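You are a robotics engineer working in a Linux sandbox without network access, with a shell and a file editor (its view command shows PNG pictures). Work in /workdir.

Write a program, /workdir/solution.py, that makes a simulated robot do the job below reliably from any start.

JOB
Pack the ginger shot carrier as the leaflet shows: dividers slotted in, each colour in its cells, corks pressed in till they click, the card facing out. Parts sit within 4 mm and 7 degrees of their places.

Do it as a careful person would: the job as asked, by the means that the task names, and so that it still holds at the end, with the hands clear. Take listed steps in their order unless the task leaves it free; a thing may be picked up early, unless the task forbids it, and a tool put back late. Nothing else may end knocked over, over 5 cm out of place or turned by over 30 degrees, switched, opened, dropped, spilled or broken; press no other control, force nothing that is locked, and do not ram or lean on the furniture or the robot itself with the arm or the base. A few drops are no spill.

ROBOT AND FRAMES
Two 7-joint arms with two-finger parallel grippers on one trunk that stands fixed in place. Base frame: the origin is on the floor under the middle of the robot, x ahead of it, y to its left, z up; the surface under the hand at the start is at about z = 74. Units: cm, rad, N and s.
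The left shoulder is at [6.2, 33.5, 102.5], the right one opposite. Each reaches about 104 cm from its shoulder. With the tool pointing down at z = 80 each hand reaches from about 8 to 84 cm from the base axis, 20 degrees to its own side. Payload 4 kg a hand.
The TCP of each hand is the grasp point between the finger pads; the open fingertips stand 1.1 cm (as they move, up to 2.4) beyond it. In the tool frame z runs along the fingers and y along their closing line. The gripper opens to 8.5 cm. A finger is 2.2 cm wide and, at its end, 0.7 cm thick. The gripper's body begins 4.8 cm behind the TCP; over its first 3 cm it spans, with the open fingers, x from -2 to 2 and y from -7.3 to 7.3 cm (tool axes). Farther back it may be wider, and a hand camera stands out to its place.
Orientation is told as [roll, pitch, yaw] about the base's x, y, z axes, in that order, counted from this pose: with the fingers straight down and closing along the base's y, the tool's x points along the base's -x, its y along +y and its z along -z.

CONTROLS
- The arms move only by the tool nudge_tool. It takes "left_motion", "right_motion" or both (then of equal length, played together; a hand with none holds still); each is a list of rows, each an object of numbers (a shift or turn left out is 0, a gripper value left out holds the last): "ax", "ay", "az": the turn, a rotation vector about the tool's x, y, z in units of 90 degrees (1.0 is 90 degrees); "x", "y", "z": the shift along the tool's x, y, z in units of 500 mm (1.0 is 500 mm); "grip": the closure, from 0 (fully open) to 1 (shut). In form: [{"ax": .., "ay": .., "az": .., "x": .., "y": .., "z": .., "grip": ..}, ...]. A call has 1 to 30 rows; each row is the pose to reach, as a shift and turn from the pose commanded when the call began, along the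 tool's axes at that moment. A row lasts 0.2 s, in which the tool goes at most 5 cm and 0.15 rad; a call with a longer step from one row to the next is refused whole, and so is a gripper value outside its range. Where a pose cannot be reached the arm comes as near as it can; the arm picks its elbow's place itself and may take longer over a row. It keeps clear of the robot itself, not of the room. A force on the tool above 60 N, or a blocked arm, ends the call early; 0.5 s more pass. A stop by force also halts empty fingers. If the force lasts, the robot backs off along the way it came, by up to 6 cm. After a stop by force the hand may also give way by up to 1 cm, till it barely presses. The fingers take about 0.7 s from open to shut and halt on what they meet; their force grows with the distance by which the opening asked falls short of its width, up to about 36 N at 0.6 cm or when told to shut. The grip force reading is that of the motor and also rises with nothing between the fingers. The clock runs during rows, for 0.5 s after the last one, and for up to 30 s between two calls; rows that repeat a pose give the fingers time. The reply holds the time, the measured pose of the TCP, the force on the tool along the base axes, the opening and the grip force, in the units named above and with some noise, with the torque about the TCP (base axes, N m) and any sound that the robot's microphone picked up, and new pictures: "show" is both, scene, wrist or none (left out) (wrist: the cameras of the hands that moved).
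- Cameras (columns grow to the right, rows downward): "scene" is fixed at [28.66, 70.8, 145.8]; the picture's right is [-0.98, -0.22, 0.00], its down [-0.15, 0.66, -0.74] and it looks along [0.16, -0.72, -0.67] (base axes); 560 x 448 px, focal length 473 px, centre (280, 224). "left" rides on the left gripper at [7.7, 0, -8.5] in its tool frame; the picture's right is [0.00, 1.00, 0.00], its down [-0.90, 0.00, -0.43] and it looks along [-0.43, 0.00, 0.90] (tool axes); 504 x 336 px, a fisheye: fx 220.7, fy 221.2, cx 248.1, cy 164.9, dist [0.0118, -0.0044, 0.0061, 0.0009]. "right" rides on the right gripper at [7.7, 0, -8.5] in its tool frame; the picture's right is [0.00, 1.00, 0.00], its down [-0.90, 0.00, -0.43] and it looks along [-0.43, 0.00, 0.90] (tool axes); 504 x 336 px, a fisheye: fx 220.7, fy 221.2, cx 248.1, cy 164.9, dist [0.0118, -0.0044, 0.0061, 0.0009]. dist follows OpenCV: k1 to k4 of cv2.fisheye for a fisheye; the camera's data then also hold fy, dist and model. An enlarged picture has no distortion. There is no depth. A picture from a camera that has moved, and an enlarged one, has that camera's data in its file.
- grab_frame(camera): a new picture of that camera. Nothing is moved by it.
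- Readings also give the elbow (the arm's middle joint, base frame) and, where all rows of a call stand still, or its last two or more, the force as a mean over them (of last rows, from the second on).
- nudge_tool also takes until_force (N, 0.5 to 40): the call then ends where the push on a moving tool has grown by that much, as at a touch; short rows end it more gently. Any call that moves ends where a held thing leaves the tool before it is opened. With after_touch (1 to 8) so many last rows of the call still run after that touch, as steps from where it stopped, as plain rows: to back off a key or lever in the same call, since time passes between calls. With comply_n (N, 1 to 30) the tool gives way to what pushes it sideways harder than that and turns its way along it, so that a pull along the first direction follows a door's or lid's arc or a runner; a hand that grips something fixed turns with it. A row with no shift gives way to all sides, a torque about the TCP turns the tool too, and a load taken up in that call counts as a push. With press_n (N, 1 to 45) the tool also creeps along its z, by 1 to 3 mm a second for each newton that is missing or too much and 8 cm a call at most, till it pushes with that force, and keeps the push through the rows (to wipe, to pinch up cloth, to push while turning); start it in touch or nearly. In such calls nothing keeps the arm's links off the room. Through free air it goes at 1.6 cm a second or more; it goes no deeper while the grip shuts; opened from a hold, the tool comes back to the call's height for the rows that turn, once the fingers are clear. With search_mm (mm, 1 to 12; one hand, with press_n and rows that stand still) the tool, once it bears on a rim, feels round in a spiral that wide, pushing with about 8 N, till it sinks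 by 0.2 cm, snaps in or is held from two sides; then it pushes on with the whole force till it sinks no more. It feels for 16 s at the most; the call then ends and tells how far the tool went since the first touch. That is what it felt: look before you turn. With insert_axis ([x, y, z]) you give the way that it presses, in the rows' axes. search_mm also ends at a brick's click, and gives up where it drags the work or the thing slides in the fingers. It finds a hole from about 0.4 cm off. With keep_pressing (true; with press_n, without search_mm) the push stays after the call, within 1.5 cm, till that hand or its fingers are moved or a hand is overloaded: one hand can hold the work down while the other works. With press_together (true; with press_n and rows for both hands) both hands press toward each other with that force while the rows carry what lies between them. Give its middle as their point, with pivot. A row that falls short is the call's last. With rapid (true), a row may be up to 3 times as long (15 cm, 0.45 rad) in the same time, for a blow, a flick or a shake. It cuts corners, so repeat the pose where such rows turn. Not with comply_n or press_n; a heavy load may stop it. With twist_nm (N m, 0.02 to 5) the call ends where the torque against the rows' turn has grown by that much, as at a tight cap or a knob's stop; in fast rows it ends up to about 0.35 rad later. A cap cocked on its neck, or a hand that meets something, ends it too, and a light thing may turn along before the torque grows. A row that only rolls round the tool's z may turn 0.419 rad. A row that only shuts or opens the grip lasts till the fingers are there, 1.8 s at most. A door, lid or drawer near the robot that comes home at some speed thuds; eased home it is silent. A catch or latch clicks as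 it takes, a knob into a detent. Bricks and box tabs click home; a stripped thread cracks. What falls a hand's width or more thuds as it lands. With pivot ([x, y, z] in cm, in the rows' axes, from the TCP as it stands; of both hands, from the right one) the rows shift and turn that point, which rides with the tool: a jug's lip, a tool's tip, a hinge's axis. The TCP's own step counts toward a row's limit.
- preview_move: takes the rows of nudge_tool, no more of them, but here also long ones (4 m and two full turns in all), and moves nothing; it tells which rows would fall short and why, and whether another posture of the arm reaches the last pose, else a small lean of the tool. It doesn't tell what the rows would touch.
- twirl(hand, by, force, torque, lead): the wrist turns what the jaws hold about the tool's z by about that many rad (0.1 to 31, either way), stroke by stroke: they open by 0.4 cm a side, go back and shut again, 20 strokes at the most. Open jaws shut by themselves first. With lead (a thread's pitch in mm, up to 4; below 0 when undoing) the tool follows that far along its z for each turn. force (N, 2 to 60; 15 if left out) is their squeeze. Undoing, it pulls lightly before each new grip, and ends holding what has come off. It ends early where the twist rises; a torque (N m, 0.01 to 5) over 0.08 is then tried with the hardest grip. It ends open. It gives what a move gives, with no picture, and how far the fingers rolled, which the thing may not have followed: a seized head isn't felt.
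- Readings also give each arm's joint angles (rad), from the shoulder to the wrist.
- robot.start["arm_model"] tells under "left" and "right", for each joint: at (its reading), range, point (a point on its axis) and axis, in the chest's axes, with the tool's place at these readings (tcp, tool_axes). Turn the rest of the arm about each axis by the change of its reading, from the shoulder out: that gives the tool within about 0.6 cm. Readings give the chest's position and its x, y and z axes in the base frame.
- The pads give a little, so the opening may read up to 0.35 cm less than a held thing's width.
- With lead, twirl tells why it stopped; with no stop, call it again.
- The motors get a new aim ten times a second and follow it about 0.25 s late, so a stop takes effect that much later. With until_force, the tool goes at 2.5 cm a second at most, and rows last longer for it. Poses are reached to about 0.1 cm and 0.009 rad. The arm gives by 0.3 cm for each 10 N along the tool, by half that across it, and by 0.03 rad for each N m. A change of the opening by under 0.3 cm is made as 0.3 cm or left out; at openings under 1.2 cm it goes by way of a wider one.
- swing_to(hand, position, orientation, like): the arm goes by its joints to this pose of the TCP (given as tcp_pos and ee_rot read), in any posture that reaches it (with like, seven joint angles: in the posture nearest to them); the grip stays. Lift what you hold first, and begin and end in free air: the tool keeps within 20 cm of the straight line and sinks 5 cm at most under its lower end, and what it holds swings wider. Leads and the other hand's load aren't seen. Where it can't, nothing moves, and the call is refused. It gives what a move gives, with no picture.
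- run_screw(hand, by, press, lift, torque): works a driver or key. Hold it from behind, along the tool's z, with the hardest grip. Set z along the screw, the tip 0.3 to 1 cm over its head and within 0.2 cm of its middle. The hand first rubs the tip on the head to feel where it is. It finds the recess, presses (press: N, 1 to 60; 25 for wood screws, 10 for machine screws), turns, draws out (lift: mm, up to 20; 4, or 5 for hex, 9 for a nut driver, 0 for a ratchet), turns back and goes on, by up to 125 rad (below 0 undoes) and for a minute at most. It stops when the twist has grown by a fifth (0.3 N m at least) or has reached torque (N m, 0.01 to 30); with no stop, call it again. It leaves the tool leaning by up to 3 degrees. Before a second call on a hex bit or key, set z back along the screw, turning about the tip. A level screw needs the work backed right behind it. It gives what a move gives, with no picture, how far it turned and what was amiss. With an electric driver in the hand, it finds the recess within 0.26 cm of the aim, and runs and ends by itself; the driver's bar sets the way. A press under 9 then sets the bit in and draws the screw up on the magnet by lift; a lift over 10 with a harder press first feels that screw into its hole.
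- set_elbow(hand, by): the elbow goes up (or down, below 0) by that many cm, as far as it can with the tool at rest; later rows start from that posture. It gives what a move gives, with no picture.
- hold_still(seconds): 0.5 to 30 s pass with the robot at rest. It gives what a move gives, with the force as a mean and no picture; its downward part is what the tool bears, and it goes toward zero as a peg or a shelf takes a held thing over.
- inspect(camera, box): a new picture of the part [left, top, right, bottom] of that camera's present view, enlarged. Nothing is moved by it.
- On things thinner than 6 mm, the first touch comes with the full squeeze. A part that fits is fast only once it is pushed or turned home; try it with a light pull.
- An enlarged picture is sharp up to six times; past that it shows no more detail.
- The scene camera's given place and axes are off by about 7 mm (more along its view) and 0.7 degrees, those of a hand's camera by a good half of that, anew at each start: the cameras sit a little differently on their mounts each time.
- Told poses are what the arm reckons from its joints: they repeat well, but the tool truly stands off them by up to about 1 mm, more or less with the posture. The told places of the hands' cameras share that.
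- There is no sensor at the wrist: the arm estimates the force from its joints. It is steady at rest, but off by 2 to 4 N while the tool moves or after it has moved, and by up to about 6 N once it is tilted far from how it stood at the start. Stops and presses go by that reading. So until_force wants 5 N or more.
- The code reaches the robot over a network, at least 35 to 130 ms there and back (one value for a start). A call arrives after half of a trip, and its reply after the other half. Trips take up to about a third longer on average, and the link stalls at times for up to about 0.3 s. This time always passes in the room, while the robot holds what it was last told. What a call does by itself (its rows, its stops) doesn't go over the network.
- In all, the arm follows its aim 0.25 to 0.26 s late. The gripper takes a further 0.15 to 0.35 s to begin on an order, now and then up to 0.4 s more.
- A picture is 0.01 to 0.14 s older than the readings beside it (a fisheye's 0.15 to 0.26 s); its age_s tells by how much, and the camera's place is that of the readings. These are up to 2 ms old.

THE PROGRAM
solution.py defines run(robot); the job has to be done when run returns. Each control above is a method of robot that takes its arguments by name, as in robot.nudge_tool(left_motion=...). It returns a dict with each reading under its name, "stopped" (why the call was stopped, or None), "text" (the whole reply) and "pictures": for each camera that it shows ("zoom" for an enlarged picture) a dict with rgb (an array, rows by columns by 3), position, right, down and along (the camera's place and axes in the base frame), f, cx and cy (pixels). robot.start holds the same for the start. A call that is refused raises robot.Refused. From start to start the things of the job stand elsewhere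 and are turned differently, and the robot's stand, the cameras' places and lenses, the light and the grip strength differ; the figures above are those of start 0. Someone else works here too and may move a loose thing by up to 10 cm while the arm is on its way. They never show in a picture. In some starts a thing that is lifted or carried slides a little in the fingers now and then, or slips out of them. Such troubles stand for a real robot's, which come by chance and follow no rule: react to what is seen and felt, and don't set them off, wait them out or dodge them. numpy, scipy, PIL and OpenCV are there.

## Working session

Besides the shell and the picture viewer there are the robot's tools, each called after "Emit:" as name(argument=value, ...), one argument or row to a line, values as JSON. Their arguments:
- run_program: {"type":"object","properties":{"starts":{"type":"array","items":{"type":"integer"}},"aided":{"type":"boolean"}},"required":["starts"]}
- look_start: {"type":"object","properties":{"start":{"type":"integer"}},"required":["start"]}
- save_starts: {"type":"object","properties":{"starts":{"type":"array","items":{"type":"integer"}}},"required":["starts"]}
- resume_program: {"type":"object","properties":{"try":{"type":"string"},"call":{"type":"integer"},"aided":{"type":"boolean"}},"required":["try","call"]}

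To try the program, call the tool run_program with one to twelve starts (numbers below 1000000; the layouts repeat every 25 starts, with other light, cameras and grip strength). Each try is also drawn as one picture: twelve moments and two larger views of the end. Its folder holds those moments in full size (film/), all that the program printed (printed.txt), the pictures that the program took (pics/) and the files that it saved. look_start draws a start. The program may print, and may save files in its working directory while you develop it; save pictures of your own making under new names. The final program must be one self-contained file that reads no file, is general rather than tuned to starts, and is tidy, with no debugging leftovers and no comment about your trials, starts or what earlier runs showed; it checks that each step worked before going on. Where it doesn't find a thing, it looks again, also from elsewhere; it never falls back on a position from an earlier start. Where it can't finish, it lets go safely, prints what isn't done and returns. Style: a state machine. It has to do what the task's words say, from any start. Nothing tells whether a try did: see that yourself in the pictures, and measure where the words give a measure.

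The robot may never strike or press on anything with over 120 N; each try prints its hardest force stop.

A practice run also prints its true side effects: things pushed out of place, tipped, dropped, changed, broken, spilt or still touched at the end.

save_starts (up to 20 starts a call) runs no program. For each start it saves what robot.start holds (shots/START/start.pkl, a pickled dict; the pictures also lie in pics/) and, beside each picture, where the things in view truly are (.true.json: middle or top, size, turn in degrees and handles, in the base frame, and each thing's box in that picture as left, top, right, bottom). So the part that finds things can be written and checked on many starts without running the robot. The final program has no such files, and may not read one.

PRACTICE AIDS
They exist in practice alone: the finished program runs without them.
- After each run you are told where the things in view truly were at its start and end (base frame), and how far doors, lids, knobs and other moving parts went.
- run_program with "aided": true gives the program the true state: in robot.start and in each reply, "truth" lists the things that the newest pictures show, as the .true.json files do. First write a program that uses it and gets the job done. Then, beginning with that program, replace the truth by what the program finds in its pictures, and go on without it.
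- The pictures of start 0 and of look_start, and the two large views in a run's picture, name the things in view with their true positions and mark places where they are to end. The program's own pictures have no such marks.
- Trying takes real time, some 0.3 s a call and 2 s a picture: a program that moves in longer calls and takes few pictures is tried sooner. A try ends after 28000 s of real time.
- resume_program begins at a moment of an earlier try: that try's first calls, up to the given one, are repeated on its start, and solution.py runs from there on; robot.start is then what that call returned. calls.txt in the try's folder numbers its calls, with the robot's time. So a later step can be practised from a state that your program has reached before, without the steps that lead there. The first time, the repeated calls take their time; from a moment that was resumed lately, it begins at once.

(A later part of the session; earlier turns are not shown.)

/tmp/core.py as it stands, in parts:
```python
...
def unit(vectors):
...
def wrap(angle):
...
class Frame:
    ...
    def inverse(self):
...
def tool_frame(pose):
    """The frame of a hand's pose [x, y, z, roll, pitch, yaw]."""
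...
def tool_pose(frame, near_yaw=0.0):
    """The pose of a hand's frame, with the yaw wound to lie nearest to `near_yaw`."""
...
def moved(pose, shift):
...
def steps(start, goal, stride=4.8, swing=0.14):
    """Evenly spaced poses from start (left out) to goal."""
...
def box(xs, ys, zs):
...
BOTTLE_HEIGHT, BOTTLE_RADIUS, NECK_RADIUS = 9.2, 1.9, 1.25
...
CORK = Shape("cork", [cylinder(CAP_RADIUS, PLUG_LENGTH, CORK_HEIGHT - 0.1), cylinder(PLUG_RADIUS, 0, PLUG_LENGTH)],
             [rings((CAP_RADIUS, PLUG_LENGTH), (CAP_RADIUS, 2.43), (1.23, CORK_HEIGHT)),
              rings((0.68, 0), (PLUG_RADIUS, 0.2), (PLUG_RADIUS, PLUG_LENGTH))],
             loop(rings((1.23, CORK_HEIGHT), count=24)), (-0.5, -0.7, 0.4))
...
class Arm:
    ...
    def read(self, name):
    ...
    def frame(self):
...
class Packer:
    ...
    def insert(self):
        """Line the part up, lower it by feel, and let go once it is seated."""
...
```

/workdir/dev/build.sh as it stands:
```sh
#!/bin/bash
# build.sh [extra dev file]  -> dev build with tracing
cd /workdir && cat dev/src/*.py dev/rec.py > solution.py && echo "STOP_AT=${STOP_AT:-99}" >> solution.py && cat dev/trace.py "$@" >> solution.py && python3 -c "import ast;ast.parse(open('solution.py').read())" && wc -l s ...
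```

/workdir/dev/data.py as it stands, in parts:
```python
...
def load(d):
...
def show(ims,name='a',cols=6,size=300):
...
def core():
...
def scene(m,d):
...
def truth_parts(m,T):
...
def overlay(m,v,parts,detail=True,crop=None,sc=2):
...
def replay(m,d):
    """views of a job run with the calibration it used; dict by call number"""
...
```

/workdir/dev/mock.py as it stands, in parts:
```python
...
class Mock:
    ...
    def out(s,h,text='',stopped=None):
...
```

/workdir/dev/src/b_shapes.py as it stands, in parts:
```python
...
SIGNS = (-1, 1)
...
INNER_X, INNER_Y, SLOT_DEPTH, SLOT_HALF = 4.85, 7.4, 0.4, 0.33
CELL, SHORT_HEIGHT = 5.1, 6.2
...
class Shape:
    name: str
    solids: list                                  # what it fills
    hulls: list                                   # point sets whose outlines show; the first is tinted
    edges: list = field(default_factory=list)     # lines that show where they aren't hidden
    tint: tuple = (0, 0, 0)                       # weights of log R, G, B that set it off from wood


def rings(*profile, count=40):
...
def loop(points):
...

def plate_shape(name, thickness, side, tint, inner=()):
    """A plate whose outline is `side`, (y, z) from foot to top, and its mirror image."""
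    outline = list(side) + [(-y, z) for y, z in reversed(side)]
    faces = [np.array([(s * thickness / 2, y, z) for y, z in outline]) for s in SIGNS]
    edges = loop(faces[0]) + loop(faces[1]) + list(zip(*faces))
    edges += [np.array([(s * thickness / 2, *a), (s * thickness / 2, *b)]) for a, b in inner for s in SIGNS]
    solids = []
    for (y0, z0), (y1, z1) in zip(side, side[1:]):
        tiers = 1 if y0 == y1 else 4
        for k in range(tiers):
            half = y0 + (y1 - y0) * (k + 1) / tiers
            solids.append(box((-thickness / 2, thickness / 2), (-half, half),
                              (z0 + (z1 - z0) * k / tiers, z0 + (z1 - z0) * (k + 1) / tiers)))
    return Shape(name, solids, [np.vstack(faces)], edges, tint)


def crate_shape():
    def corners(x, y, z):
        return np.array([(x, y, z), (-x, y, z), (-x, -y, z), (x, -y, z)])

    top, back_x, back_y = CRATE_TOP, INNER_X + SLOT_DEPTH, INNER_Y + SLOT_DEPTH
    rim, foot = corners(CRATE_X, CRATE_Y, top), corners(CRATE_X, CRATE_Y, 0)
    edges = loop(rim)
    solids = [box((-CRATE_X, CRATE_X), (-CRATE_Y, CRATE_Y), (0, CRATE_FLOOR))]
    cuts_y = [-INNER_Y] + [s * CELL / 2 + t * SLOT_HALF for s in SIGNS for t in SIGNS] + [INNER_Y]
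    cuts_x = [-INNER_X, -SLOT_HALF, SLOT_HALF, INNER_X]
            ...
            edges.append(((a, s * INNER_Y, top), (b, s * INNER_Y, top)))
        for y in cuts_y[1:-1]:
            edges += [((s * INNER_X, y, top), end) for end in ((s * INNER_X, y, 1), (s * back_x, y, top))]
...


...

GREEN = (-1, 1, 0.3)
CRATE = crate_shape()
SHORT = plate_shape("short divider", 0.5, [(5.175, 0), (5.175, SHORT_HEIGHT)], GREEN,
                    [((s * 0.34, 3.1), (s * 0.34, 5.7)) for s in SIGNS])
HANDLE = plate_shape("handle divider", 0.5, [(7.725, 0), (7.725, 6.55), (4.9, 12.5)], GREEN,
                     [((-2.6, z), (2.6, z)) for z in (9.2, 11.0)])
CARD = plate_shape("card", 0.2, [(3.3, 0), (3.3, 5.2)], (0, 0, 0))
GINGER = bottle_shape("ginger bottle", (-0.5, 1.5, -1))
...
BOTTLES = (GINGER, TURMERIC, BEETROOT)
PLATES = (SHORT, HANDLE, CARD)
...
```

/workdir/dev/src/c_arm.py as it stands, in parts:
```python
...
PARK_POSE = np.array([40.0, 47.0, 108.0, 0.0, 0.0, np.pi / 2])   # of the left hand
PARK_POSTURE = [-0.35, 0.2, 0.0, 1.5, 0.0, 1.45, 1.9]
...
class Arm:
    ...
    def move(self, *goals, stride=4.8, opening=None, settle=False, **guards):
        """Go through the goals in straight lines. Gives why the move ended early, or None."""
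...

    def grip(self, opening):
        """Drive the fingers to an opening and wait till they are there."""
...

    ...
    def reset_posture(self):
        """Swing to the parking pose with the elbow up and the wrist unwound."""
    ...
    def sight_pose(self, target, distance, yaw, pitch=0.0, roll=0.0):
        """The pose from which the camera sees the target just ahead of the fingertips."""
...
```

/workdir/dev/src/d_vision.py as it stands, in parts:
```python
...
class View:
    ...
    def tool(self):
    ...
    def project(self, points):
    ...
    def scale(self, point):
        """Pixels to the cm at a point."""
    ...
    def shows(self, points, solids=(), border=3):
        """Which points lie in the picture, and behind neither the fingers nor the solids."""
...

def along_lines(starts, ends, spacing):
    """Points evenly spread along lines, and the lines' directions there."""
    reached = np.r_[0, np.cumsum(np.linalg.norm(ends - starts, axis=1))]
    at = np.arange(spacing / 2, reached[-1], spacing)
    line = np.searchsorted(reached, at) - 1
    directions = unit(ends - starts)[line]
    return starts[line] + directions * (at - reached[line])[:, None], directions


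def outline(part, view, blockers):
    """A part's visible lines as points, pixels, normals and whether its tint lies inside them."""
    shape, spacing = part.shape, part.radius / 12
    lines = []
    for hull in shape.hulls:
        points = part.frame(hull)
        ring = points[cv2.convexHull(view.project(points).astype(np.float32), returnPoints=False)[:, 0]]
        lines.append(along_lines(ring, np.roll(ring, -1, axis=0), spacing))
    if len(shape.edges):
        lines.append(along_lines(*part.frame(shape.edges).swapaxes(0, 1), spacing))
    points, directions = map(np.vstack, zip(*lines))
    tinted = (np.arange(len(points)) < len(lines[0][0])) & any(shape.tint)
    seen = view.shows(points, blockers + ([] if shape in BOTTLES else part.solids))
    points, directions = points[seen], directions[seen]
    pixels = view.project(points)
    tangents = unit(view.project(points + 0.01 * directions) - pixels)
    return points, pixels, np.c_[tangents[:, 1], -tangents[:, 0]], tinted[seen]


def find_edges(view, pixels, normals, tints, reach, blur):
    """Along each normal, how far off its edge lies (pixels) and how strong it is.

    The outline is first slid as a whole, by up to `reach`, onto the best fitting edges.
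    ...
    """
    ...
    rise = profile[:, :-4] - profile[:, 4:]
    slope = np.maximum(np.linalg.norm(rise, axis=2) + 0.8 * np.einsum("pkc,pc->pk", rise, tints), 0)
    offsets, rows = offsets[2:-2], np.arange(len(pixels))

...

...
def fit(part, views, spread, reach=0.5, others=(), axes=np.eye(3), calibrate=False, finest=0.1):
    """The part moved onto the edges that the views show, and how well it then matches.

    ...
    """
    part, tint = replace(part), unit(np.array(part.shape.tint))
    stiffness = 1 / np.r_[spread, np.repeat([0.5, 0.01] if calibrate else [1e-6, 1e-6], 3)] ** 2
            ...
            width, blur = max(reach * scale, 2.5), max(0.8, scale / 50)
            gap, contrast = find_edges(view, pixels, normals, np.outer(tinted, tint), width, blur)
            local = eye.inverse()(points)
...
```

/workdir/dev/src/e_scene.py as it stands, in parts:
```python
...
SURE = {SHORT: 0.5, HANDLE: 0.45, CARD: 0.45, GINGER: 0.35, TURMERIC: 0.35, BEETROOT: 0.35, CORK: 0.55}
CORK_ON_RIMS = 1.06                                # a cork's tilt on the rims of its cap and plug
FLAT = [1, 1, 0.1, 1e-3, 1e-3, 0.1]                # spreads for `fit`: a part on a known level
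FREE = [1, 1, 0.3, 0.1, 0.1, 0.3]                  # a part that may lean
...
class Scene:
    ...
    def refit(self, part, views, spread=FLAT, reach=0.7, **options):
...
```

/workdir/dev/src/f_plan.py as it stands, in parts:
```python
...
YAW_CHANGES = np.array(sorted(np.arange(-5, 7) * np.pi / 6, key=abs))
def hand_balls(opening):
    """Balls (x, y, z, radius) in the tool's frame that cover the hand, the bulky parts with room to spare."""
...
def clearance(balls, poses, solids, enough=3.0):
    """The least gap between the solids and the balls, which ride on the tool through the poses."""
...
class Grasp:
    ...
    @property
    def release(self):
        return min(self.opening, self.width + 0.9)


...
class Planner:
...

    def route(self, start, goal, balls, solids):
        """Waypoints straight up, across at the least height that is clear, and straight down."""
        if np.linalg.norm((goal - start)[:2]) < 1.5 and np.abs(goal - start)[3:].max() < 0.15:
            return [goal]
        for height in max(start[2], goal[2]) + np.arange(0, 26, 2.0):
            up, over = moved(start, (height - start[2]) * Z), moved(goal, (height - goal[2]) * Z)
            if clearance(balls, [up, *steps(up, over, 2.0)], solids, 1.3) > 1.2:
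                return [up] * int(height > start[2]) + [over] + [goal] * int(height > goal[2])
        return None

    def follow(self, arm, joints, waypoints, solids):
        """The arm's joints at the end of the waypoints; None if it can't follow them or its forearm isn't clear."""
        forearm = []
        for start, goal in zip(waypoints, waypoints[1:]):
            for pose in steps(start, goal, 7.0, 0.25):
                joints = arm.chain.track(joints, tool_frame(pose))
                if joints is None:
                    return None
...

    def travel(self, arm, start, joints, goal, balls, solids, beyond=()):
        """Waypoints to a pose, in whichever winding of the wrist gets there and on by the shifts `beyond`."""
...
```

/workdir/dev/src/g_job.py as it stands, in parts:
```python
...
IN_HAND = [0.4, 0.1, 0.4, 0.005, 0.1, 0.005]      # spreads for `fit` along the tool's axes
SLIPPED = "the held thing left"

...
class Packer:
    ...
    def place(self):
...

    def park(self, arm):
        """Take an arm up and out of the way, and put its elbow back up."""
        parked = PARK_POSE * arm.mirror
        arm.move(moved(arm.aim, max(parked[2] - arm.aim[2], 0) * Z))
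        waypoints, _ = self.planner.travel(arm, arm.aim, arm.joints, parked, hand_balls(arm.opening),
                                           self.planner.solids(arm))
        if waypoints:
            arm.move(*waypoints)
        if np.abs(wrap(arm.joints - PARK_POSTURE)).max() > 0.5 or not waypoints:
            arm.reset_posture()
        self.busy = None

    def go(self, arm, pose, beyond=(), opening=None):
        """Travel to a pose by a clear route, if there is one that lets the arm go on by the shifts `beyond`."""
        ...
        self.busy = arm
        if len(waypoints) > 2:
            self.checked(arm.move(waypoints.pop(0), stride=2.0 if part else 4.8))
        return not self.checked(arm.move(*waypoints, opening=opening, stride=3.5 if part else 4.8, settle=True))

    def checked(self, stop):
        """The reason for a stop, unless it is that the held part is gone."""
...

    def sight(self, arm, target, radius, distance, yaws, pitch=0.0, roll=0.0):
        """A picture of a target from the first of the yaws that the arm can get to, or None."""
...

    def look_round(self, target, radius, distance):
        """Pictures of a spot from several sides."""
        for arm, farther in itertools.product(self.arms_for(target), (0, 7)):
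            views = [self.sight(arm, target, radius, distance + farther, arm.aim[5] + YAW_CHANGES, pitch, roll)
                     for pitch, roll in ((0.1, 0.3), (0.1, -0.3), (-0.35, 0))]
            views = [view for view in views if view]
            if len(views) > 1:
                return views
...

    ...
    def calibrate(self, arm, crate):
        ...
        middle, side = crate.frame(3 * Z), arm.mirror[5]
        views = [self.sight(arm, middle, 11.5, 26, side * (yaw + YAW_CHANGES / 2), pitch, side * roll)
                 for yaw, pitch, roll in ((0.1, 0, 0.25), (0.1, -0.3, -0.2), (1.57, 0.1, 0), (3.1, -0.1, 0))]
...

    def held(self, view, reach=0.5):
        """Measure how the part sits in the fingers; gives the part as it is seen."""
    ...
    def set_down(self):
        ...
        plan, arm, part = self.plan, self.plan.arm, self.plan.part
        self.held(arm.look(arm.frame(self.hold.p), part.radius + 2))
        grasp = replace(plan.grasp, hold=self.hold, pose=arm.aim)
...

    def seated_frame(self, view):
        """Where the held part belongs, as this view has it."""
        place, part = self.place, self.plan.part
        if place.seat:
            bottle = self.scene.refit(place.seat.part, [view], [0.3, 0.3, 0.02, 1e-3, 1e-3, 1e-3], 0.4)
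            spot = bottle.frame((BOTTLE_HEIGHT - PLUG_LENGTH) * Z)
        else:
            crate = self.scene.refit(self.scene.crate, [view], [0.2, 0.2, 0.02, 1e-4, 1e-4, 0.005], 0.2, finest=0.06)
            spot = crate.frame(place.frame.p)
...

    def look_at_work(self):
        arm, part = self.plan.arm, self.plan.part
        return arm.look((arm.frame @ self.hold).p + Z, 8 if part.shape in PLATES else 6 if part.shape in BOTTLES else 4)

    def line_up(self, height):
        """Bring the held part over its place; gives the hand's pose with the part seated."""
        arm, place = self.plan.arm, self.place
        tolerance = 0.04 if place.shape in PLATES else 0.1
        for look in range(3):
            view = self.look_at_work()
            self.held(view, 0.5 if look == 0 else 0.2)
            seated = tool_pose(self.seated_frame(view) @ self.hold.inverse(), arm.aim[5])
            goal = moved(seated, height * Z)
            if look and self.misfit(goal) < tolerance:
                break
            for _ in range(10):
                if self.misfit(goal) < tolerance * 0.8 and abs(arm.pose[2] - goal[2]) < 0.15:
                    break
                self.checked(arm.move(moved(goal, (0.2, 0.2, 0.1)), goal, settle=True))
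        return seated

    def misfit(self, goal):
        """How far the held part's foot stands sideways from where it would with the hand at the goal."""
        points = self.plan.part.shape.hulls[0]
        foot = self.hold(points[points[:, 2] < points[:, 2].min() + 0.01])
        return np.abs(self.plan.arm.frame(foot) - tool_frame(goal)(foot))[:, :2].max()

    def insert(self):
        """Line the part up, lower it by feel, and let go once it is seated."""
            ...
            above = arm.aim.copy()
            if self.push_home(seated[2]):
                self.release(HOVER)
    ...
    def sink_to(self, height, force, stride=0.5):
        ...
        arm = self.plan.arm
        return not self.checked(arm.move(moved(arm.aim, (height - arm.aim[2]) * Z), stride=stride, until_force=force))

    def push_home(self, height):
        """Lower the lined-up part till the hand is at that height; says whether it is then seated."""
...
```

View /workdir/view/a.png

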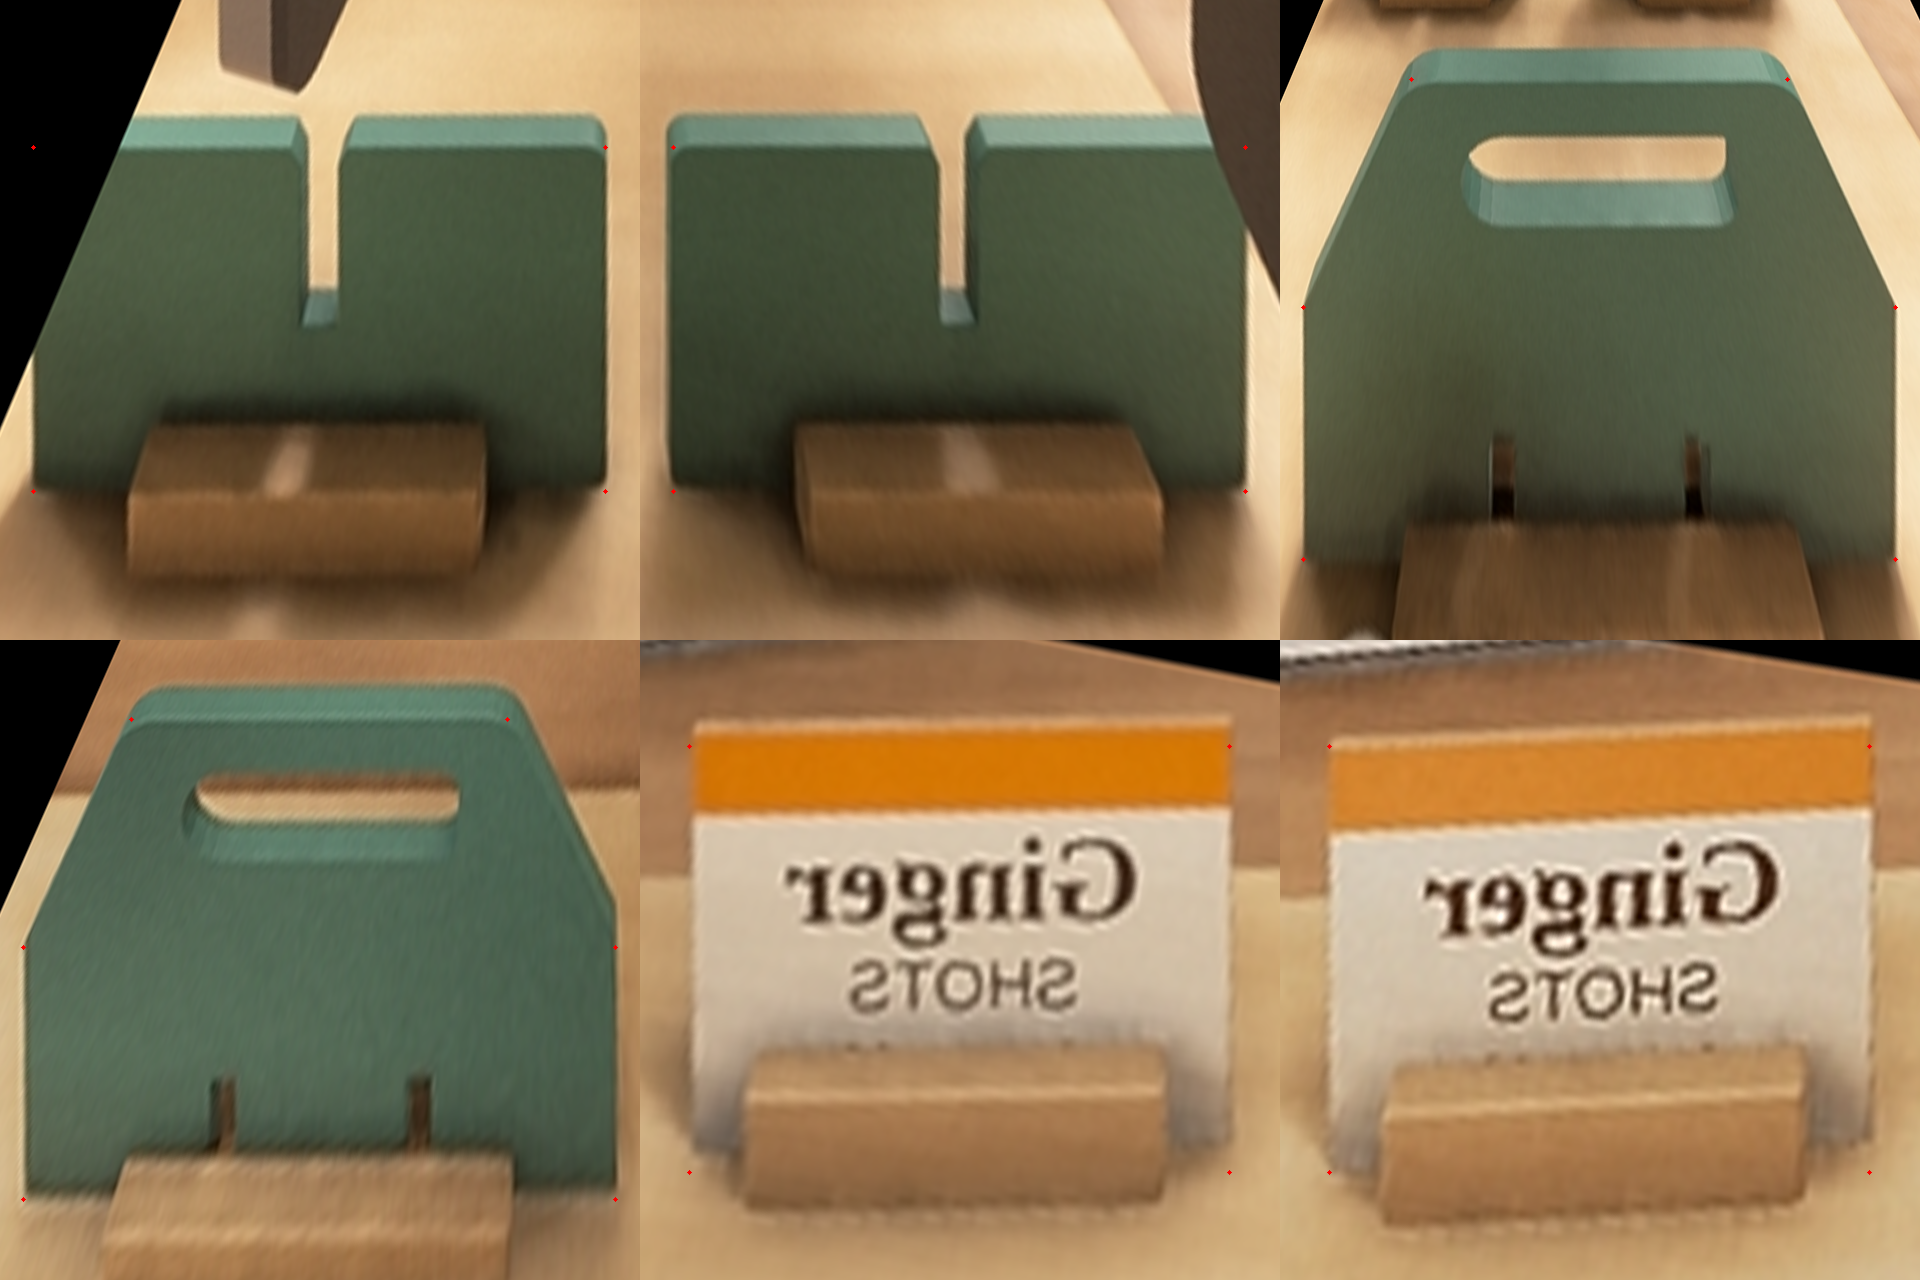

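```bash
cd /workdir/dev && cat > ed.py <<'EOF'
def sub(f,a,b,n=1):
    f='/workdir/dev/src/'+f if '/' not in f else f
    s=open(f).read(); assert a in s,(f,a); open(f,'w').write(s.replace(a,b,n))
def between(f,a,b,new):
    f='/workdir/dev/src/'+f
    s=open(f).read(); i=s.index(a); j=s.index(b,i+1) if b else len(s); open(f,'w').write(s[:i]+new+s[j:])
EOF
python3 - <<'EOF'
import json
for t in json.load(open('/workdir/shots/0/pics/000_scene.true.json'))['things'][:12]: print(t['name'],t.get('size'),t['centre'])
from ed import *
between('b_shapes.py','def plate_shape','def crate_shape','''def plate_shape(name, thickness, side, tint, inner=()):
    """A plate whose outline is `side`, (y, z) from foot to top, and its mirror image."""
    outline = list(side) + [(-y, z) for y, z in reversed(side)]
    faces = [np.array([(s * thickness / 2, y, z) for y, z in outline]) for s in SIGNS]
    edges = loop(faces[0]) + loop(faces[1]) + list(zip(*faces))
    edges += [np.array([(s * thickness / 2, *a), (s * thickness / 2, *b)]) for a, b in inner for s in SIGNS]
    solids = []
    for low, high in zip(side, side[1:]):
        tiers = np.linspace(low, high, 2 + int(abs(high[0] - low[0])))
        for (y0, z0), (y1, z1) in zip(tiers, tiers[1:]):
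            solids.append(box((-thickness / 2, thickness / 2), (-min(y0, y1), min(y0, y1)), (z0, z1)))
    return Shape(name, solids, [np.vstack(faces)], edges, tint)


''')
sub('b_shapes.py','[(5.175, 0), (5.175, SHORT_HEIGHT)]','[(5.1, 0), (5.175, 0.1), (5.175, 6.03), (5.0, SHORT_HEIGHT)]')
sub('b_shapes.py','[(7.725, 0), (7.725, 6.55), (4.9, 12.5)], GREEN,\n                     [','[(7.65, 0), (7.725, 0.1), (7.725, 6.6), (5.1, 12.05), (4.45, 12.45)],\n                     GREEN, [')
sub('b_shapes.py','(3.3, 5.2)], (0, 0, 0))','(3.3, 5.2)], (0, 0, 0), [((-3.3, 4.2), (3.3, 4.2))])')
sub('b_shapes.py','''        for y in cuts_y[1:-1]:''','''        edges += [((s * back_x, a, top), (s * back_x, b, top)) for a, b in zip(cuts_y[1::2], cuts_y[2::2])]
        edges.append(((-SLOT_HALF, s * back_y, top), (SLOT_HALF, s * back_y, top)))
        for y in cuts_y[1:-1]:''')
between('d_vision.py','def along_lines','def find_edges','''def along_lines(starts, ends, spacing):
    """Points spread along lines, and the lines' directions there. The spacing may differ by axis."""
    counts = np.linalg.norm((ends - starts) / spacing, axis=1)
    reached = np.r_[0, np.cumsum(counts)]
    at = np.arange(0.5, reached[-1])
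    line = np.searchsorted(reached, at) - 1
    return starts[line] + (ends - starts)[line] * ((at - reached[line]) / counts[line])[:, None], unit(ends - starts)[line]


def outline(part, view, blockers):
    """A part's visible lines as points, pixels, normals and whether its tint lies inside them."""
    shape, spacing = part.shape, np.full(3, min(part.radius / 12, 16 / view.scale(part.middle)))
    if shape in PLATES:
        spacing[0] = shape.hulls[0].max(0)[0] / 3
    lines = []
    for hull in shape.hulls:
        ring = hull[cv2.convexHull(view.project(part.frame(hull)).astype(np.float32), returnPoints=False)[:, 0]]
        lines.append(along_lines(ring, np.roll(ring, -1, axis=0), spacing))
    if len(shape.edges):
        lines.append(along_lines(*np.swapaxes(shape.edges, 0, 1), spacing))
    points, directions = map(np.vstack, zip(*lines))
    points, directions = part.frame(points), directions @ part.frame.R.T
    tinted = (np.arange(len(points)) < len(lines[0][0])) & any(shape.tint)
    seen = view.shows(points, blockers + ([] if shape in BOTTLES else part.solids))
    points, directions = points[seen], directions[seen]
    pixels = view.project(points)
    tangents = unit(view.project(points + 0.01 * directions) - pixels)
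    return points, pixels, np.c_[tangents[:, 1], -tangents[:, 0]], tinted[seen]


''')
EOF
cd /workdir; cat > /tmp/c.py <<'EOF'
import sys; sys.path.insert(0,'dev')
from data import *
m=core(); ims=[]
for d,ns in (('runs/016_start17',(94,114,132,146,161,183,217)),('runs/016_start12',(172,177,208,240,283))):
    arms,V,fits,crate=replay(m,d)
    for n in ns:
        v=V[n]; p=m.fit(fits[n][0],[v],m.IN_HAND,.5,axes=v.tool.R,finest=.06); c=m.fit(crate,[v],[.2,.2,.02,1e-4,1e-4,.005],.2,[p],finest=.06)
        T=min(truth_parts(m,v.truth),key=lambda t:np.linalg.norm(t.middle-p.middle))
        h=v.tool.inverse()@p.frame
        print(n,'m',round(p.match,2),round(c.match,2),'rel',c.frame.inverse()(p.frame.p),'err',p.frame(p.shape.hulls[0].max(0)[2]/2*m.Z)-T.frame(p.shape.hulls[0].max(0)[2]/2*m.Z),'up',p.frame.R[:2,2],T.frame.R[:2,2],'hold',h.p,h.R[:2,2])
        if n in (146,183,240): ims.append(overlay(m,v,[p]))
show(ims,'a',3,660)
EOF
python3 /tmp/c.py
```

```text
short divider [10.4, 0.5, 6.2] [48.0, 34.0, 78.1]
short divider [10.4, 0.5, 6.2] [48.0, 20.0, 78.1]
handle divider [15.5, 0.5, 12.5] [57.0, 27.0, 81.2]
ginger shot bottle [3.8, 3.8, 9.2] [40.4, -27.6, 79.6]
ginger shot bottle [3.8, 3.8, 9.2] [38.2, 38.0, 79.6]
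turmeric shot bottle [3.8, 3.8, 9.2] [50.1, -32.3, 79.6]
turmeric shot bottle [3.8, 3.8, 9.2] [51.3, -20.8, 79.6]
beetroot shot bottle [3.8, 3.8, 9.2] [27.5, 22.3, 79.6]
beetroot shot bottle [3.8, 3.8, 9.2] [34.3, -26.0, 79.6]
label card [6.6, 0.2, 5.2] [57.5, 1.0, 77.6]
cork stopper [2.8, 2.7, 2.6] [49.9, -37.6, 76.3]
cork stopper [2.8, 2.7, 2.6] [63.1, -24.8, 75.3]
94 m 0.72 0.74 rel [ 0.191 -2.655  6.365] err [-0.05  -0.103 -0.127] up [-0.003  0.003] [0. 0.] hold [-0.023 -0.077  6.732] [-0.001  0.001]
114 m 0.69 0.73 rel [-0.23  -2.504  6.12 ] err [-0.206 -0.031  0.036] up [0.019 0.001] [0. 0.] hold [ 0.199 -0.064  6.551] [-0.024  0.   ]
132 m 0.77 0.77 rel [-0.304  2.459  7.119] err [-0.046 -0.005  0.039] up [-0.007  0.001] [0. 0.] hold [ 0.254 -0.088  5.909] [0.002 0.004]
146 m 0.77 0.76 rel [0.19  2.591 6.326] err [ 0.    -0.08   0.042] up [-0.018 -0.004] [0.    0.035] hold [ 0.292 -0.089  5.915] [-0.025  0.005]
161 m 0.78 0.74 rel [0.219 2.536 6.391] err [ 0.055 -0.011  0.114] up [-0.021  0.004] [0.    0.052] hold [ 0.305 -0.09   5.879] [-0.027  0.006]
183 m 0.69 0.75 rel [-0.225  2.551  6.03 ] err [-0.271 -0.002 -0.258] up [ 0.018 -0.   ] [0.    0.052] hold [ 0.737 -0.105  6.226] [-0.069  0.008]
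217 m 0.6 0.73 rel [-0.222  2.514  5.906] err [-0.474 -0.033 -0.378] up [0.015 0.008] [0.    0.087] hold [ 1.034 -0.145  6.323] [-0.108  0.014]
172 m 0.83 0.74 rel [-0.022 -2.631  6.692] err [ 0.01  -0.006 -0.178] up [0.009 0.008] [0. 0.] hold [-0.085 -0.009  6.337] [-0.008  0.008]
177 m 0.84 0.71 rel [ 0.005 -2.58   6.039] err [-0.002  0.022 -0.233] up [-0.006 -0.   ] [ 0.    -0.017] hold [-0.083  0.003  6.326] [-0.004  0.007]
208 m 0.84 0.7 rel [-0.185  2.48   6.033] err [-0.201 -0.029  0.067] up [0.021 0.005] [-0.    -0.017] hold [ 0.092 -0.013  6.501] [-0.016  0.009]
240 m 0.69 0.74 rel [-0.091 -0.126  7.361] err [-0.223 -0.105  0.054] up [0.003 0.002] [ 0.017 -0.   ] hold [-1.614  0.071 12.522] [0.01  0.003]
283 m 0.74 0.75 rel [-0.024 -0.044  7.529] err [-0.172 -0.046  0.212] up [-0.001 -0.002] [ 0.017 -0.   ] hold [-1.697  0.112 12.329] [0.022 0.   ]
```

```bash
cd /workdir/dev && python3 - <<'EOF'
from ed import *
sub('b_shapes.py','''set it off from wood
''','''set it off from wood
    vivid: float = 0.45                           # how far its outline is told by that tint alone
''')
sub('b_shapes.py','return Shape(name, solids, [np.vstack(faces)], edges, tint)','return Shape(name, solids, [np.vstack(faces)], edges, tint, 0.9)')
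sub('b_shapes.py','GREEN = (-1, 1, 0.3)','GREEN = (-1, 0.8, 0.2)')
between('d_vision.py','def outline','def find_edges','''def outline(part, view, blockers):
    """A part's visible lines as points, pixels, normals and whether its tint lies inside them."""
    shape, spacing = part.shape, np.full(3, min(part.radius / 12, 16 / view.scale(part.middle)))
    if shape in PLATES:
        spacing[0] = shape.hulls[0].max(0)[0] / 3
    rims = [hull[cv2.convexHull(view.project(part.frame(hull)).astype(np.float32), returnPoints=False)[:, 0]]
            for hull in shape.hulls]
    lines = [along_lines(rim, np.roll(rim, -1, axis=0), spacing) for rim in rims]
    if len(shape.edges):
        points, directions = along_lines(*np.swapaxes(shape.edges, 0, 1), spacing)
        corners = view.project(part.frame(rims[0]))
        sides = unit(np.roll(corners, -1, axis=0) - corners)[:, ::-1] * (1, -1)
        apart = np.abs((view.project(part.frame(points)) @ sides.T - (corners * sides).sum(1)).max(1)) > 2
        lines.append((points[apart], directions[apart]))
    points, directions = map(np.vstack, zip(*lines))
    points, directions = part.frame(points), directions @ part.frame.R.T
    tinted = (np.arange(len(points)) < len(lines[0][0])) & any(shape.tint)
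    seen = view.shows(points, blockers + ([] if shape in BOTTLES else part.solids))
    points, directions = points[seen], directions[seen]
    pixels = view.project(points)
    tangents = unit(view.project(points + 0.01 * directions) - pixels)
    return points, pixels, np.c_[tangents[:, 1], -tangents[:, 0]], tinted[seen]


''')
sub('d_vision.py','def find_edges(view, pixels, normals, tints, reach, blur):','def find_edges(view, pixels, normals, tinted, shape, reach, blur):')
sub('d_vision.py','''    slope = np.maximum(np.linalg.norm(rise, axis=2) + 0.8 * np.einsum("pkc,pc->pk", rise, tints), 0)
''','''    slope = np.linalg.norm(rise, axis=2)
    slope[tinted] = 1.8 * np.maximum((1 - shape.vivid) * slope + shape.vivid * rise @ unit(np.array(shape.tint)), 0)[tinted]
''')
sub('d_vision.py','np.outer(tinted, tint), width','tinted, part.shape, width')
sub('d_vision.py','part, tint = replace(part), unit(np.array(part.shape.tint))','part = replace(part)')
EOF
cd /workdir;python3 /tmp/c.py
```

```text
94 m 0.71 0.73 rel [ 0.194 -2.661  6.355] err [-0.047 -0.109 -0.135] up [-0.003  0.003] [0. 0.] hold [-0.026 -0.084  6.739] [-0.001  0.002]
114 m 0.73 0.72 rel [-0.015 -2.519  5.945] err [-0.051 -0.039 -0.138] up [-0.001  0.002] [0. 0.] hold [-0.015 -0.078  6.727] [-0.004  0.002]
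132 m 0.72 0.75 rel [-0.332  2.459  7.043] err [ 0.018 -0.002 -0.038] up [0.023 0.002] [0. 0.] hold [ 0.283 -0.086  5.985] [-0.028  0.004]
146 m 0.73 0.75 rel [0.197 2.581 6.275] err [ 0.017 -0.087 -0.009] up [-0.015 -0.003] [0.    0.035] hold [ 0.288 -0.098  5.966] [-0.029  0.005]
161 m 0.75 0.73 rel [0.234 2.53  6.334] err [ 0.075 -0.015  0.055] up [-0.02   0.005] [0.    0.052] hold [ 0.293 -0.095  5.939] [-0.029  0.006]
183 m 0.72 0.73 rel [0.213 2.549 6.329] err [ 0.026 -0.003  0.039] up [-0.028 -0.002] [0.    0.052] hold [ 0.284 -0.098  5.951] [-0.024  0.006]
217 m 0.5 0.71 rel [-0.184  2.549  5.895] err [-0.451 -0.014 -0.39 ] up [0.01  0.002] [0.    0.087] hold [ 0.997 -0.108  6.338] [-0.103  0.009]
172 m 0.77 0.72 rel [-0.014 -2.614  6.636] err [ 0.018  0.004 -0.233] up [0.009 0.005] [0. 0.] hold [-0.092  0.008  6.391] [-0.008  0.006]
177 m 0.8 0.7 rel [ 0.015 -2.568  5.954] err [ 0.017  0.028 -0.317] up [-0.003 -0.001] [ 0.    -0.017] hold [-0.092  0.012  6.41 ] [-0.007  0.006]
208 m 0.79 0.68 rel [-0.041  2.5    5.918] err [-0.103 -0.019 -0.047] up [0.006 0.001] [-0.    -0.017] hold [-0.053  0.007  6.616] [-0.001  0.005]
240 m 0.66 0.69 rel [-0.085 -0.167  7.238] err [-0.223 -0.101 -0.079] up [0.002 0.009] [ 0.017 -0.   ] hold [-1.576  0.065 12.655] [0.003 0.004]
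283 m 0.67 0.71 rel [ 0.005 -0.1    7.366] err [-0.157 -0.045  0.043] up [-0.002  0.007] [ 0.017 -0.   ] hold [-1.645  0.085 12.498] [0.013 0.002]
```

```bash
cd /workdir; cat > /tmp/d.py <<'EOF'
import sys; sys.path.insert(0,'dev')
from data import *
m=core()
calls=pickle.load(open('runs/016_start12/calls.pkl','rb'))
prev=None
for i in list(range(226,252))+list(range(297,320)):
    name,kw,r,tag=calls[i]
    if name!='nudge_tool': print(i,name); continue
    p=np.r_[r['left_tcp_pos'],r['left_ee_rot']]; row=kw['left_motion'][-1]
    R=m.tool_frame(p).R
    print(i,len(kw['left_motion']),'cmd',(R@np.array([row[k] for k in 'xyz'])*500).round(2),(R@np.array([row[k] for k in ('ax','ay','az')])*1571).round(1),'pos mm',((p[:3]-[48,-5.5,95])*10).round(1),((p[3:]-[0,0,1.571])*1000).round(0))
print(calls[240][2]['text']); print(calls[239][2]['text'])
EOF
python3 /tmp/d.py
```

```text
226 inspect
227 5 cmd [ 1.3   0.16 -5.58] [-9.1  1.9  0.2] pos mm [ 0.4 -0.8 -1. ] [ 3.  7. -7.]
228 5 cmd [-0.   -0.    0.31] [0. 0. 0.] pos mm [ 0.2 -0.9 -0.6] [ 3.  7. -7.]
229 inspect
230 5 cmd [ 0.1   0.62 -0.97] [-5.6 -1.1 -1.2] pos mm [ 0.7 -0.7 -0.9] [ 3.  7. -7.]
231 5 cmd [0. 0. 0.] [-2.2  0.   0. ] pos mm [ 0.4 -0.6 -1.3] [ 7. 16. -7.]
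232 5 cmd [0. 0. 0.] [0. 0. 0.] pos mm [ 0.6 -0.4 -1.3] [ 7. 16. -7.]
233 5 cmd [0. 0. 0.] [0. 0. 0.] pos mm [ 0.1 -1.  -1.6] [ 7. 16. -7.]
234 5 cmd [-0.    0.03 -0.  ] [0. 0. 0.] pos mm [ 0.4 -0.5 -1.4] [ 7. 16. -7.]
235 5 cmd [0. 0. 0.] [0. 0. 0.] pos mm [ 0.3 -0.6 -1.6] [ 7. 16. -7.]
236 5 cmd [0. 0. 0.] [0. 0. 0.] pos mm [ 0.2 -0.5 -1.7] [ 7. 16. -7.]
237 5 cmd [0.   0.   0.04] [0. 0. 0.] pos mm [ 0.6 -0.5 -1.4] [ 7. 16. -7.]
238 5 cmd [0. 0. 0.] [0. 0. 0.] pos mm [ 0.3 -1.  -0.8] [ 7. 16. -7.]
239 5 cmd [-0.    0.03 -0.  ] [0. 0. 0.] pos mm [ 0.5 -0.8 -1.6] [ 7. 16. -7.]
240 inspect
241 5 cmd [-0.05 -0.33  0.64] [ 2.2 -0.  -0.7] pos mm [ 0.4 -1.  -0.6] [ 7. 16. -7.]
242 5 cmd [0. 0. 0.] [0. 0. 0.] pos mm [ 0.6 -0.9 -0.9] [ 7. 16. -7.]
243 5 cmd [0. 0. 0.] [0. 0. 0.] pos mm [ 0.8 -0.7 -1. ] [ 7. 16. -7.]
244 5 cmd [0. 0. 0.] [0. 0. 0.] pos mm [ 0.4 -1.2 -1.1] [ 7. 16. -7.]
245 5 cmd [0.   0.   0.08] [0. 0. 0.] pos mm [ 0.8 -1.1 -0.9] [ 7. 16. -7.]
246 5 cmd [0. 0. 0.] [0. 0. 0.] pos mm [ 0.6 -0.8 -1. ] [ 7. 16. -7.]
247 5 cmd [0. 0. 0.] [0. 0. 0.] pos mm [ 0.3 -1.  -0.1] [ 7. 16. -7.]
248 5 cmd [0. 0. 0.] [0. 0. 0.] pos mm [ 0.4 -0.8 -0.9] [ 7. 16. -7.]
249 5 cmd [0. 0. 0.] [0. 0. 0.] pos mm [ 0.4 -0.6 -0.8] [ 7. 16. -7.]
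250 5 cmd [0. 0. 0.] [0. 0. 0.] pos mm [ 0.2 -0.7 -0.8] [ 7. 16. -7.]
251 18 cmd [ -0.07  -0.18 -26.  ] [0. 0. 0.] pos mm [  0.7  -1.5 -19.4] [ 5. 19. -9.]
297 inspect
298 5 cmd [-0.18 -0.05 -0.11] [-0.4 -0.2 -0.3] pos mm [ 0.  -0.6 -2.3] [  2.  28. -18.]
299 5 cmd [0. 0. 0.] [0. 0. 0.] pos mm [-0.1 -0.3 -2.7] [  2.  28. -18.]
300 5 cmd [0.  0.  0.2] [0. 0. 0.] pos mm [ 0.5  0.1 -2.1] [  2.  28. -18.]
301 5 cmd [0. 0. 0.] [0. 0. 0.] pos mm [-0.6 -0.1 -2. ] [  2.  28. -18.]
302 5 cmd [ 0.13 -0.   -0.  ] [0. 0. 0.] pos mm [ 0.2  0.2 -2. ] [  2.  28. -18.]
303 5 cmd [0. 0. 0.] [0. 0. 0.] pos mm [ 0.4  0.  -2.2] [  2.  28. -18.]
304 5 cmd [0. 0. 0.] [0. 0. 0.] pos mm [ 0.5  0.1 -2.2] [  2.  28. -18.]
305 5 cmd [0. 0. 0.] [0. 0. 0.] pos mm [ 0.  -0.2 -1.5] [  2.  28. -18.]
306 5 cmd [0. 0. 0.] [0. 0. 0.] pos mm [ 0.2  0.2 -2. ] [  2.  28. -18.]
307 5 cmd [0. 0. 0.] [0. 0. 0.] pos mm [ 0.4  0.3 -2. ] [  2.  28. -18.]
308 inspect
309 5 cmd [-0.02 -0.14  0.34] [3.9 0.1 0.5] pos mm [-0.3  0.3 -1. ] [  2.  28. -18.]
310 5 cmd [-0.   -0.02 -0.  ] [ 2.9 -0.1  0. ] pos mm [ 0.  -0.7 -2. ] [  0.  19. -18.]
311 5 cmd [0. 0. 0.] [0. 0. 0.] pos mm [ 0.4 -0.4 -1.6] [  0.  21. -18.]
312 5 cmd [0. 0. 0.] [0. 0. 0.] pos mm [ 0.4 -0.1 -1.7] [ -2.  21. -18.]
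313 5 cmd [0. 0. 0.] [0. 0. 0.] pos mm [ 0.2 -0.6 -2. ] [  0.  19. -18.]
314 5 cmd [0. 0. 0.] [0. 0. 0.] pos mm [ 0.2 -0.3 -1.2] [ -2.  21. -18.]
315 5 cmd [0. 0. 0.] [0. 0. 0.] pos mm [-0.1 -0.2 -1.8] [  0.  19. -18.]
316 5 cmd [0. 0. 0.] [0. 0. 0.] pos mm [ 0.3 -0.1 -1.1] [ -2.  21. -18.]
317 5 cmd [0. 0. 0.] [0. 0. 0.] pos mm [ 0.3 -0.3 -1.5] [  0.  21. -18.]
318 5 cmd [0. 0. 0.] [0. 0. 0.] pos mm [ 0.3 -0.5 -1.3] [ -2.  21. -18.]
319 18 cmd [ -0.    -0.26 -26.  ] [0. 0. 0.] pos mm [ -0.1  -0.1 -20. ] [  0.  30. -16.]
2.98 times; it has an f, cx and cy of its own
clock: 492.2
left_tcp_pos: [48.05, -5.58, 94.84]
left_ee_rot: [0.007, 0.016, 1.564]
left_wrist_force: [1.7, -2.3, 0.3]
left_mean force: [1.73, -2.31, 0.28]
left_moment: [0.38, 0.25, 0.03]
left_opening: 0.47
left_finger_force: 39.7
left_joint angles: [0.728, 0.691, -0.007, 1.173, -0.012, 1.272, 0.848]
left_elbow: [26.4, 15.51, 134.9]
right_tcp_pos: [39.99, -46.98, 108.01]
right_ee_rot: [-0.003, 0.004, -1.571]
right_wrist_force: [-0.8, -0.9, -0.2]
right_mean force: [-0.78, -0.91, -0.2]
right_moment: [0.18, -0.15, -0.03]
right_opening: 8.51
right_finger_force: 0.1
right_joint angles: [-0.428, 0.141, -0.037, 1.595, 0.002, 1.408, 1.962]
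right_elbow: [11.22, -35.89, 144.1]
left joints allow a turn about the tool's z of: [2.618, -4.363]
chest position: [0.01, -0.02, 102.47]
chest axes: [[1.0, 0.0, 0.0], [0.0, 1.0, 0.0], [0.0, 0.0, 1.0]]
```

```bash
cd /workdir/dev && python3 - <<'EOF'
from ed import *
sub('c_arm.py','''    def grip(self, opening):''','''    def home_in(self, goal, point, tolerance):
        """Bring a point that rides on the tool to where the goal puts it, finer than a motor step.

        The motors stop within half a step of their aim, each time a little differently. So an
        axis that is off backs away and comes again, while the others are left as they stand.
        """
        wanted = tool_frame(goal)(point)
        stop = self.move(goal, settle=True)
        for _ in range(10):
            error = np.r_[wanted - self.frame(point), 0, 0, goal[5] - self.pose[5]]
            off = np.abs(error) > (tolerance, tolerance, 0.15, 1, 1, tolerance / 9)
            if stop or not off.any():
                break
            pose = self.pose + error * off
            stop = self.move(pose + off * np.repeat([0.2, 0.02], 3), pose, settle=True)
        return stop

    def grip(self, opening):''')
between('f_plan.py','    def route(','    def follow(','''    def route(self, start, goal, balls, solids):
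        """Waypoints straight up, across and straight down.

        The way across lies above the height of a bottle, since loose things may have been moved.
        """
        if np.linalg.norm((goal - start)[:2]) < 1.5 and np.abs(goal - start)[3:].max() < 0.15:
            return [goal]
        floor = self.scene.crate.frame.p[2] + BOTTLE_HEIGHT + 1 if self.scene else 0
        ends = [moved(pose, max(0, floor - (tool_frame(pose)(balls[:, :3])[:, 2] - balls[:, 3]).min()) * Z)
                for pose in (start, goal)]
        for height in min(ends[0][2], ends[1][2]) + np.arange(0, 36, 2.0):
            up, over = (moved(pose, max(0, height - pose[2]) * Z) for pose in ends)
            if clearance(balls, [up, *steps(up, over, 2.0)], solids, 1.3) > 1.2:
                return [up] * int(up[2] > start[2]) + [over] + [goal] * int(over[2] > goal[2])
        return None

''')
sub('e_scene.py','FLAT = [1, 1, 0.1, 1e-3, 1e-3, 0.1] ','FLAT = [1, 1, 0.01, 1e-3, 1e-3, 0.1]')
between('g_job.py','    def park(','    def go(','''    def park(self, arm):
        """Take an arm out of the way, and put its elbow back up."""
        parked = PARK_POSE * arm.mirror
        waypoints, _ = self.planner.travel(arm, arm.aim, arm.joints, parked, hand_balls(arm.opening),
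                                           self.planner.solids(arm))
        stop = arm.move(*waypoints or [moved(arm.aim, max(parked[2] - arm.aim[2], 0) * Z)])
        if stop or np.abs(wrap(arm.joints - PARK_POSTURE)).max() > 0.5:
            arm.reset_posture()
        self.busy = None

''')
sub('g_job.py','''        if len(waypoints) > 2:
            self.checked(arm.move(waypoints.pop(0), stride=2.0 if part else 4.8))''','''        if len(waypoints) > 1 and np.allclose(waypoints[0][:2], arm.aim[:2]):
            self.checked(arm.move(waypoints.pop(0), stride=2.0 if part else 4.8))''')
between('g_job.py','    def sight(','    def look_round(','''    def sight(self, arm, poses, target, radius):
        """A picture of a target from the first of the poses that the arm can get to, or None."""
        for pose in poses:
            way_down = [moved(pose, height * Z) for height in range(0, 16, 2)]
            if clearance(hand_balls(arm.opening), way_down, self.planner.solids(arm)) > 1.5 and self.go(arm, pose):
                return arm.look(target, radius)
        return None

''')
sub('g_job.py','''            views = [self.sight(arm, target, radius, distance + farther, arm.aim[5] + YAW_CHANGES, pitch, roll)
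''','''            views = [self.sight(arm, [arm.sight_pose(target, distance + farther, yaw, pitch, roll)
                                      for yaw in arm.aim[5] + YAW_CHANGES], target, radius)
''')
between('g_job.py','        views = [self.sight(arm, middle','        views = [view for view in views if view]\n        for reach','''        views = [self.sight(arm, [moved(arm.sight_pose(middle, 26, side * yaw, pitch, side * roll), side * shift * Y)
                                  for shift in (aside, aside + 5)], middle, 11.5)
                 for yaw, pitch, roll, aside in CALIBRATION_SIGHTS]
''')
sub('g_job.py','SLIPPED = ','''CALIBRATION_SIGHTS = [    # the left hand's yaw, pitch and roll, and how far it stands to its own side
    (0.1, 0, 0, 24), (0.1, 0, 0.25, 0), (0.1, -0.3, -0.2, 0), (0.3, 0, 0, -15), (1.57, 0.1, 0, 0),
    (3.1, -0.1, 0, 0), (3.1, 0, 0, 24)]
SLIPPED = ''')
between('g_job.py','    def held(','    def release(','''    def held(self, views, reach=0.5):
        """Measure how the part sits in the fingers; says whether the views bear that out."""
        part, tool = self.plan.part, views[0].tool
        part.frame = tool @ self.hold
        seen = self.scene.refit(part, views, IN_HAND, reach, axes=tool.R, finest=0.06)
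        if seen.match > SURE[part.shape]:
            self.hold, part.frame = tool.inverse() @ seen.frame, seen.frame
        return seen.match > SURE[part.shape]

''')
sub('g_job.py','self.held(arm.look(arm.frame(self.hold.p), part.radius + 2))','self.held([arm.look(arm.frame(self.hold.p), part.radius + 2)])')
sub('g_job.py','def seated_frame(self, view):\n        """Where the held part belongs, as this view has it."""','def seated_frame(self, views):\n        """Where the held part belongs, as these views have it."""')
sub('g_job.py','place.seat.part, [view],','place.seat.part, views,')
sub('g_job.py','self.scene.crate, [view],','self.scene.crate, views,')
between('g_job.py','    def look_at_work(','    def insert(','''    def look_at_work(self):
        """Pictures of the held part and what lies under it; of a plate, also of its nearer corner."""
        arm, shape = self.plan.arm, self.plan.part.shape
        frame = arm.frame @ self.hold
        if shape not in PLATES:
            return [arm.look(frame(Z), 4 if shape is CORK else 7)]
        corner = max(shape.hulls[0][shape.hulls[0][:, 2] == 0], key=lambda point: self.hold(point)[0])
        return [arm.look(frame(corner), 3), arm.look(frame(2 * Z), 12)]

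    def line_up(self, height):
        """Bring the held part over its place; gives the hand's height with the part seated."""
        arm = self.plan.arm
        tolerance = 0.025 if self.place.shape in PLATES else 0.07
        for look in range(3):
            views = self.look_at_work()
            self.held(views, 0.5 if look == 0 else 0.25)
            seated = tool_pose(self.seated_frame(views) @ self.hold.inverse(), arm.aim[5])
            goal = moved(seated, height * Z)
            error = tool_frame(goal)(self.hold.p) - arm.frame(self.hold.p)
            if look and np.abs(error[:2]).max() < 1.5 * tolerance and abs(goal[5] - arm.pose[5]) < tolerance / 6:
                break
            self.checked(arm.home_in(goal, self.hold.p, tolerance))
        return seated[2]

''')
sub('g_job.py','self.push_home(seated[2])','self.push_home(seated)')
sub('g_job.py','arm.move(moved(arm.aim, (height - arm.aim[2]) * Z), stride=stride, until_force=force)','arm.move(np.r_[arm.pose[:2], height, arm.pose[3:]], stride=stride, until_force=force)')
EOF
cd /workdir; STOP_AT=11 dev/build.sh; python3 dev/mock.py 12 2>&1 | tail -3
```

```text
1660 solution.py
Rco [ 48.8   -44.     77.077] [ 48.8   -44.     78.637   0.      0.     -3.142] [45.45 -9.1  83.6 ] -4.440892098500626e-16 [ 0.301  0.575 -0.311  1.447  0.183  1.148 -0.64 ]
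Rca [62.5 -4.  77.6] [62.5   -2.5   81.732  0.     0.    -1.571] [42.05 -4.   78.75] -1.5707963267948966 [-0.088  0.709 -1.087  1.593  0.653  1.246  2.025]
12 t429 short0 swings3 Lsh Lsh Lha Lgi Rgi Rtu Rtu Rbe Lbe Rco Rco Rco Rco Rco Rco Rca
```

```bash
cd /workdir && dev/build.sh
```

```text
1660 solution.py
```

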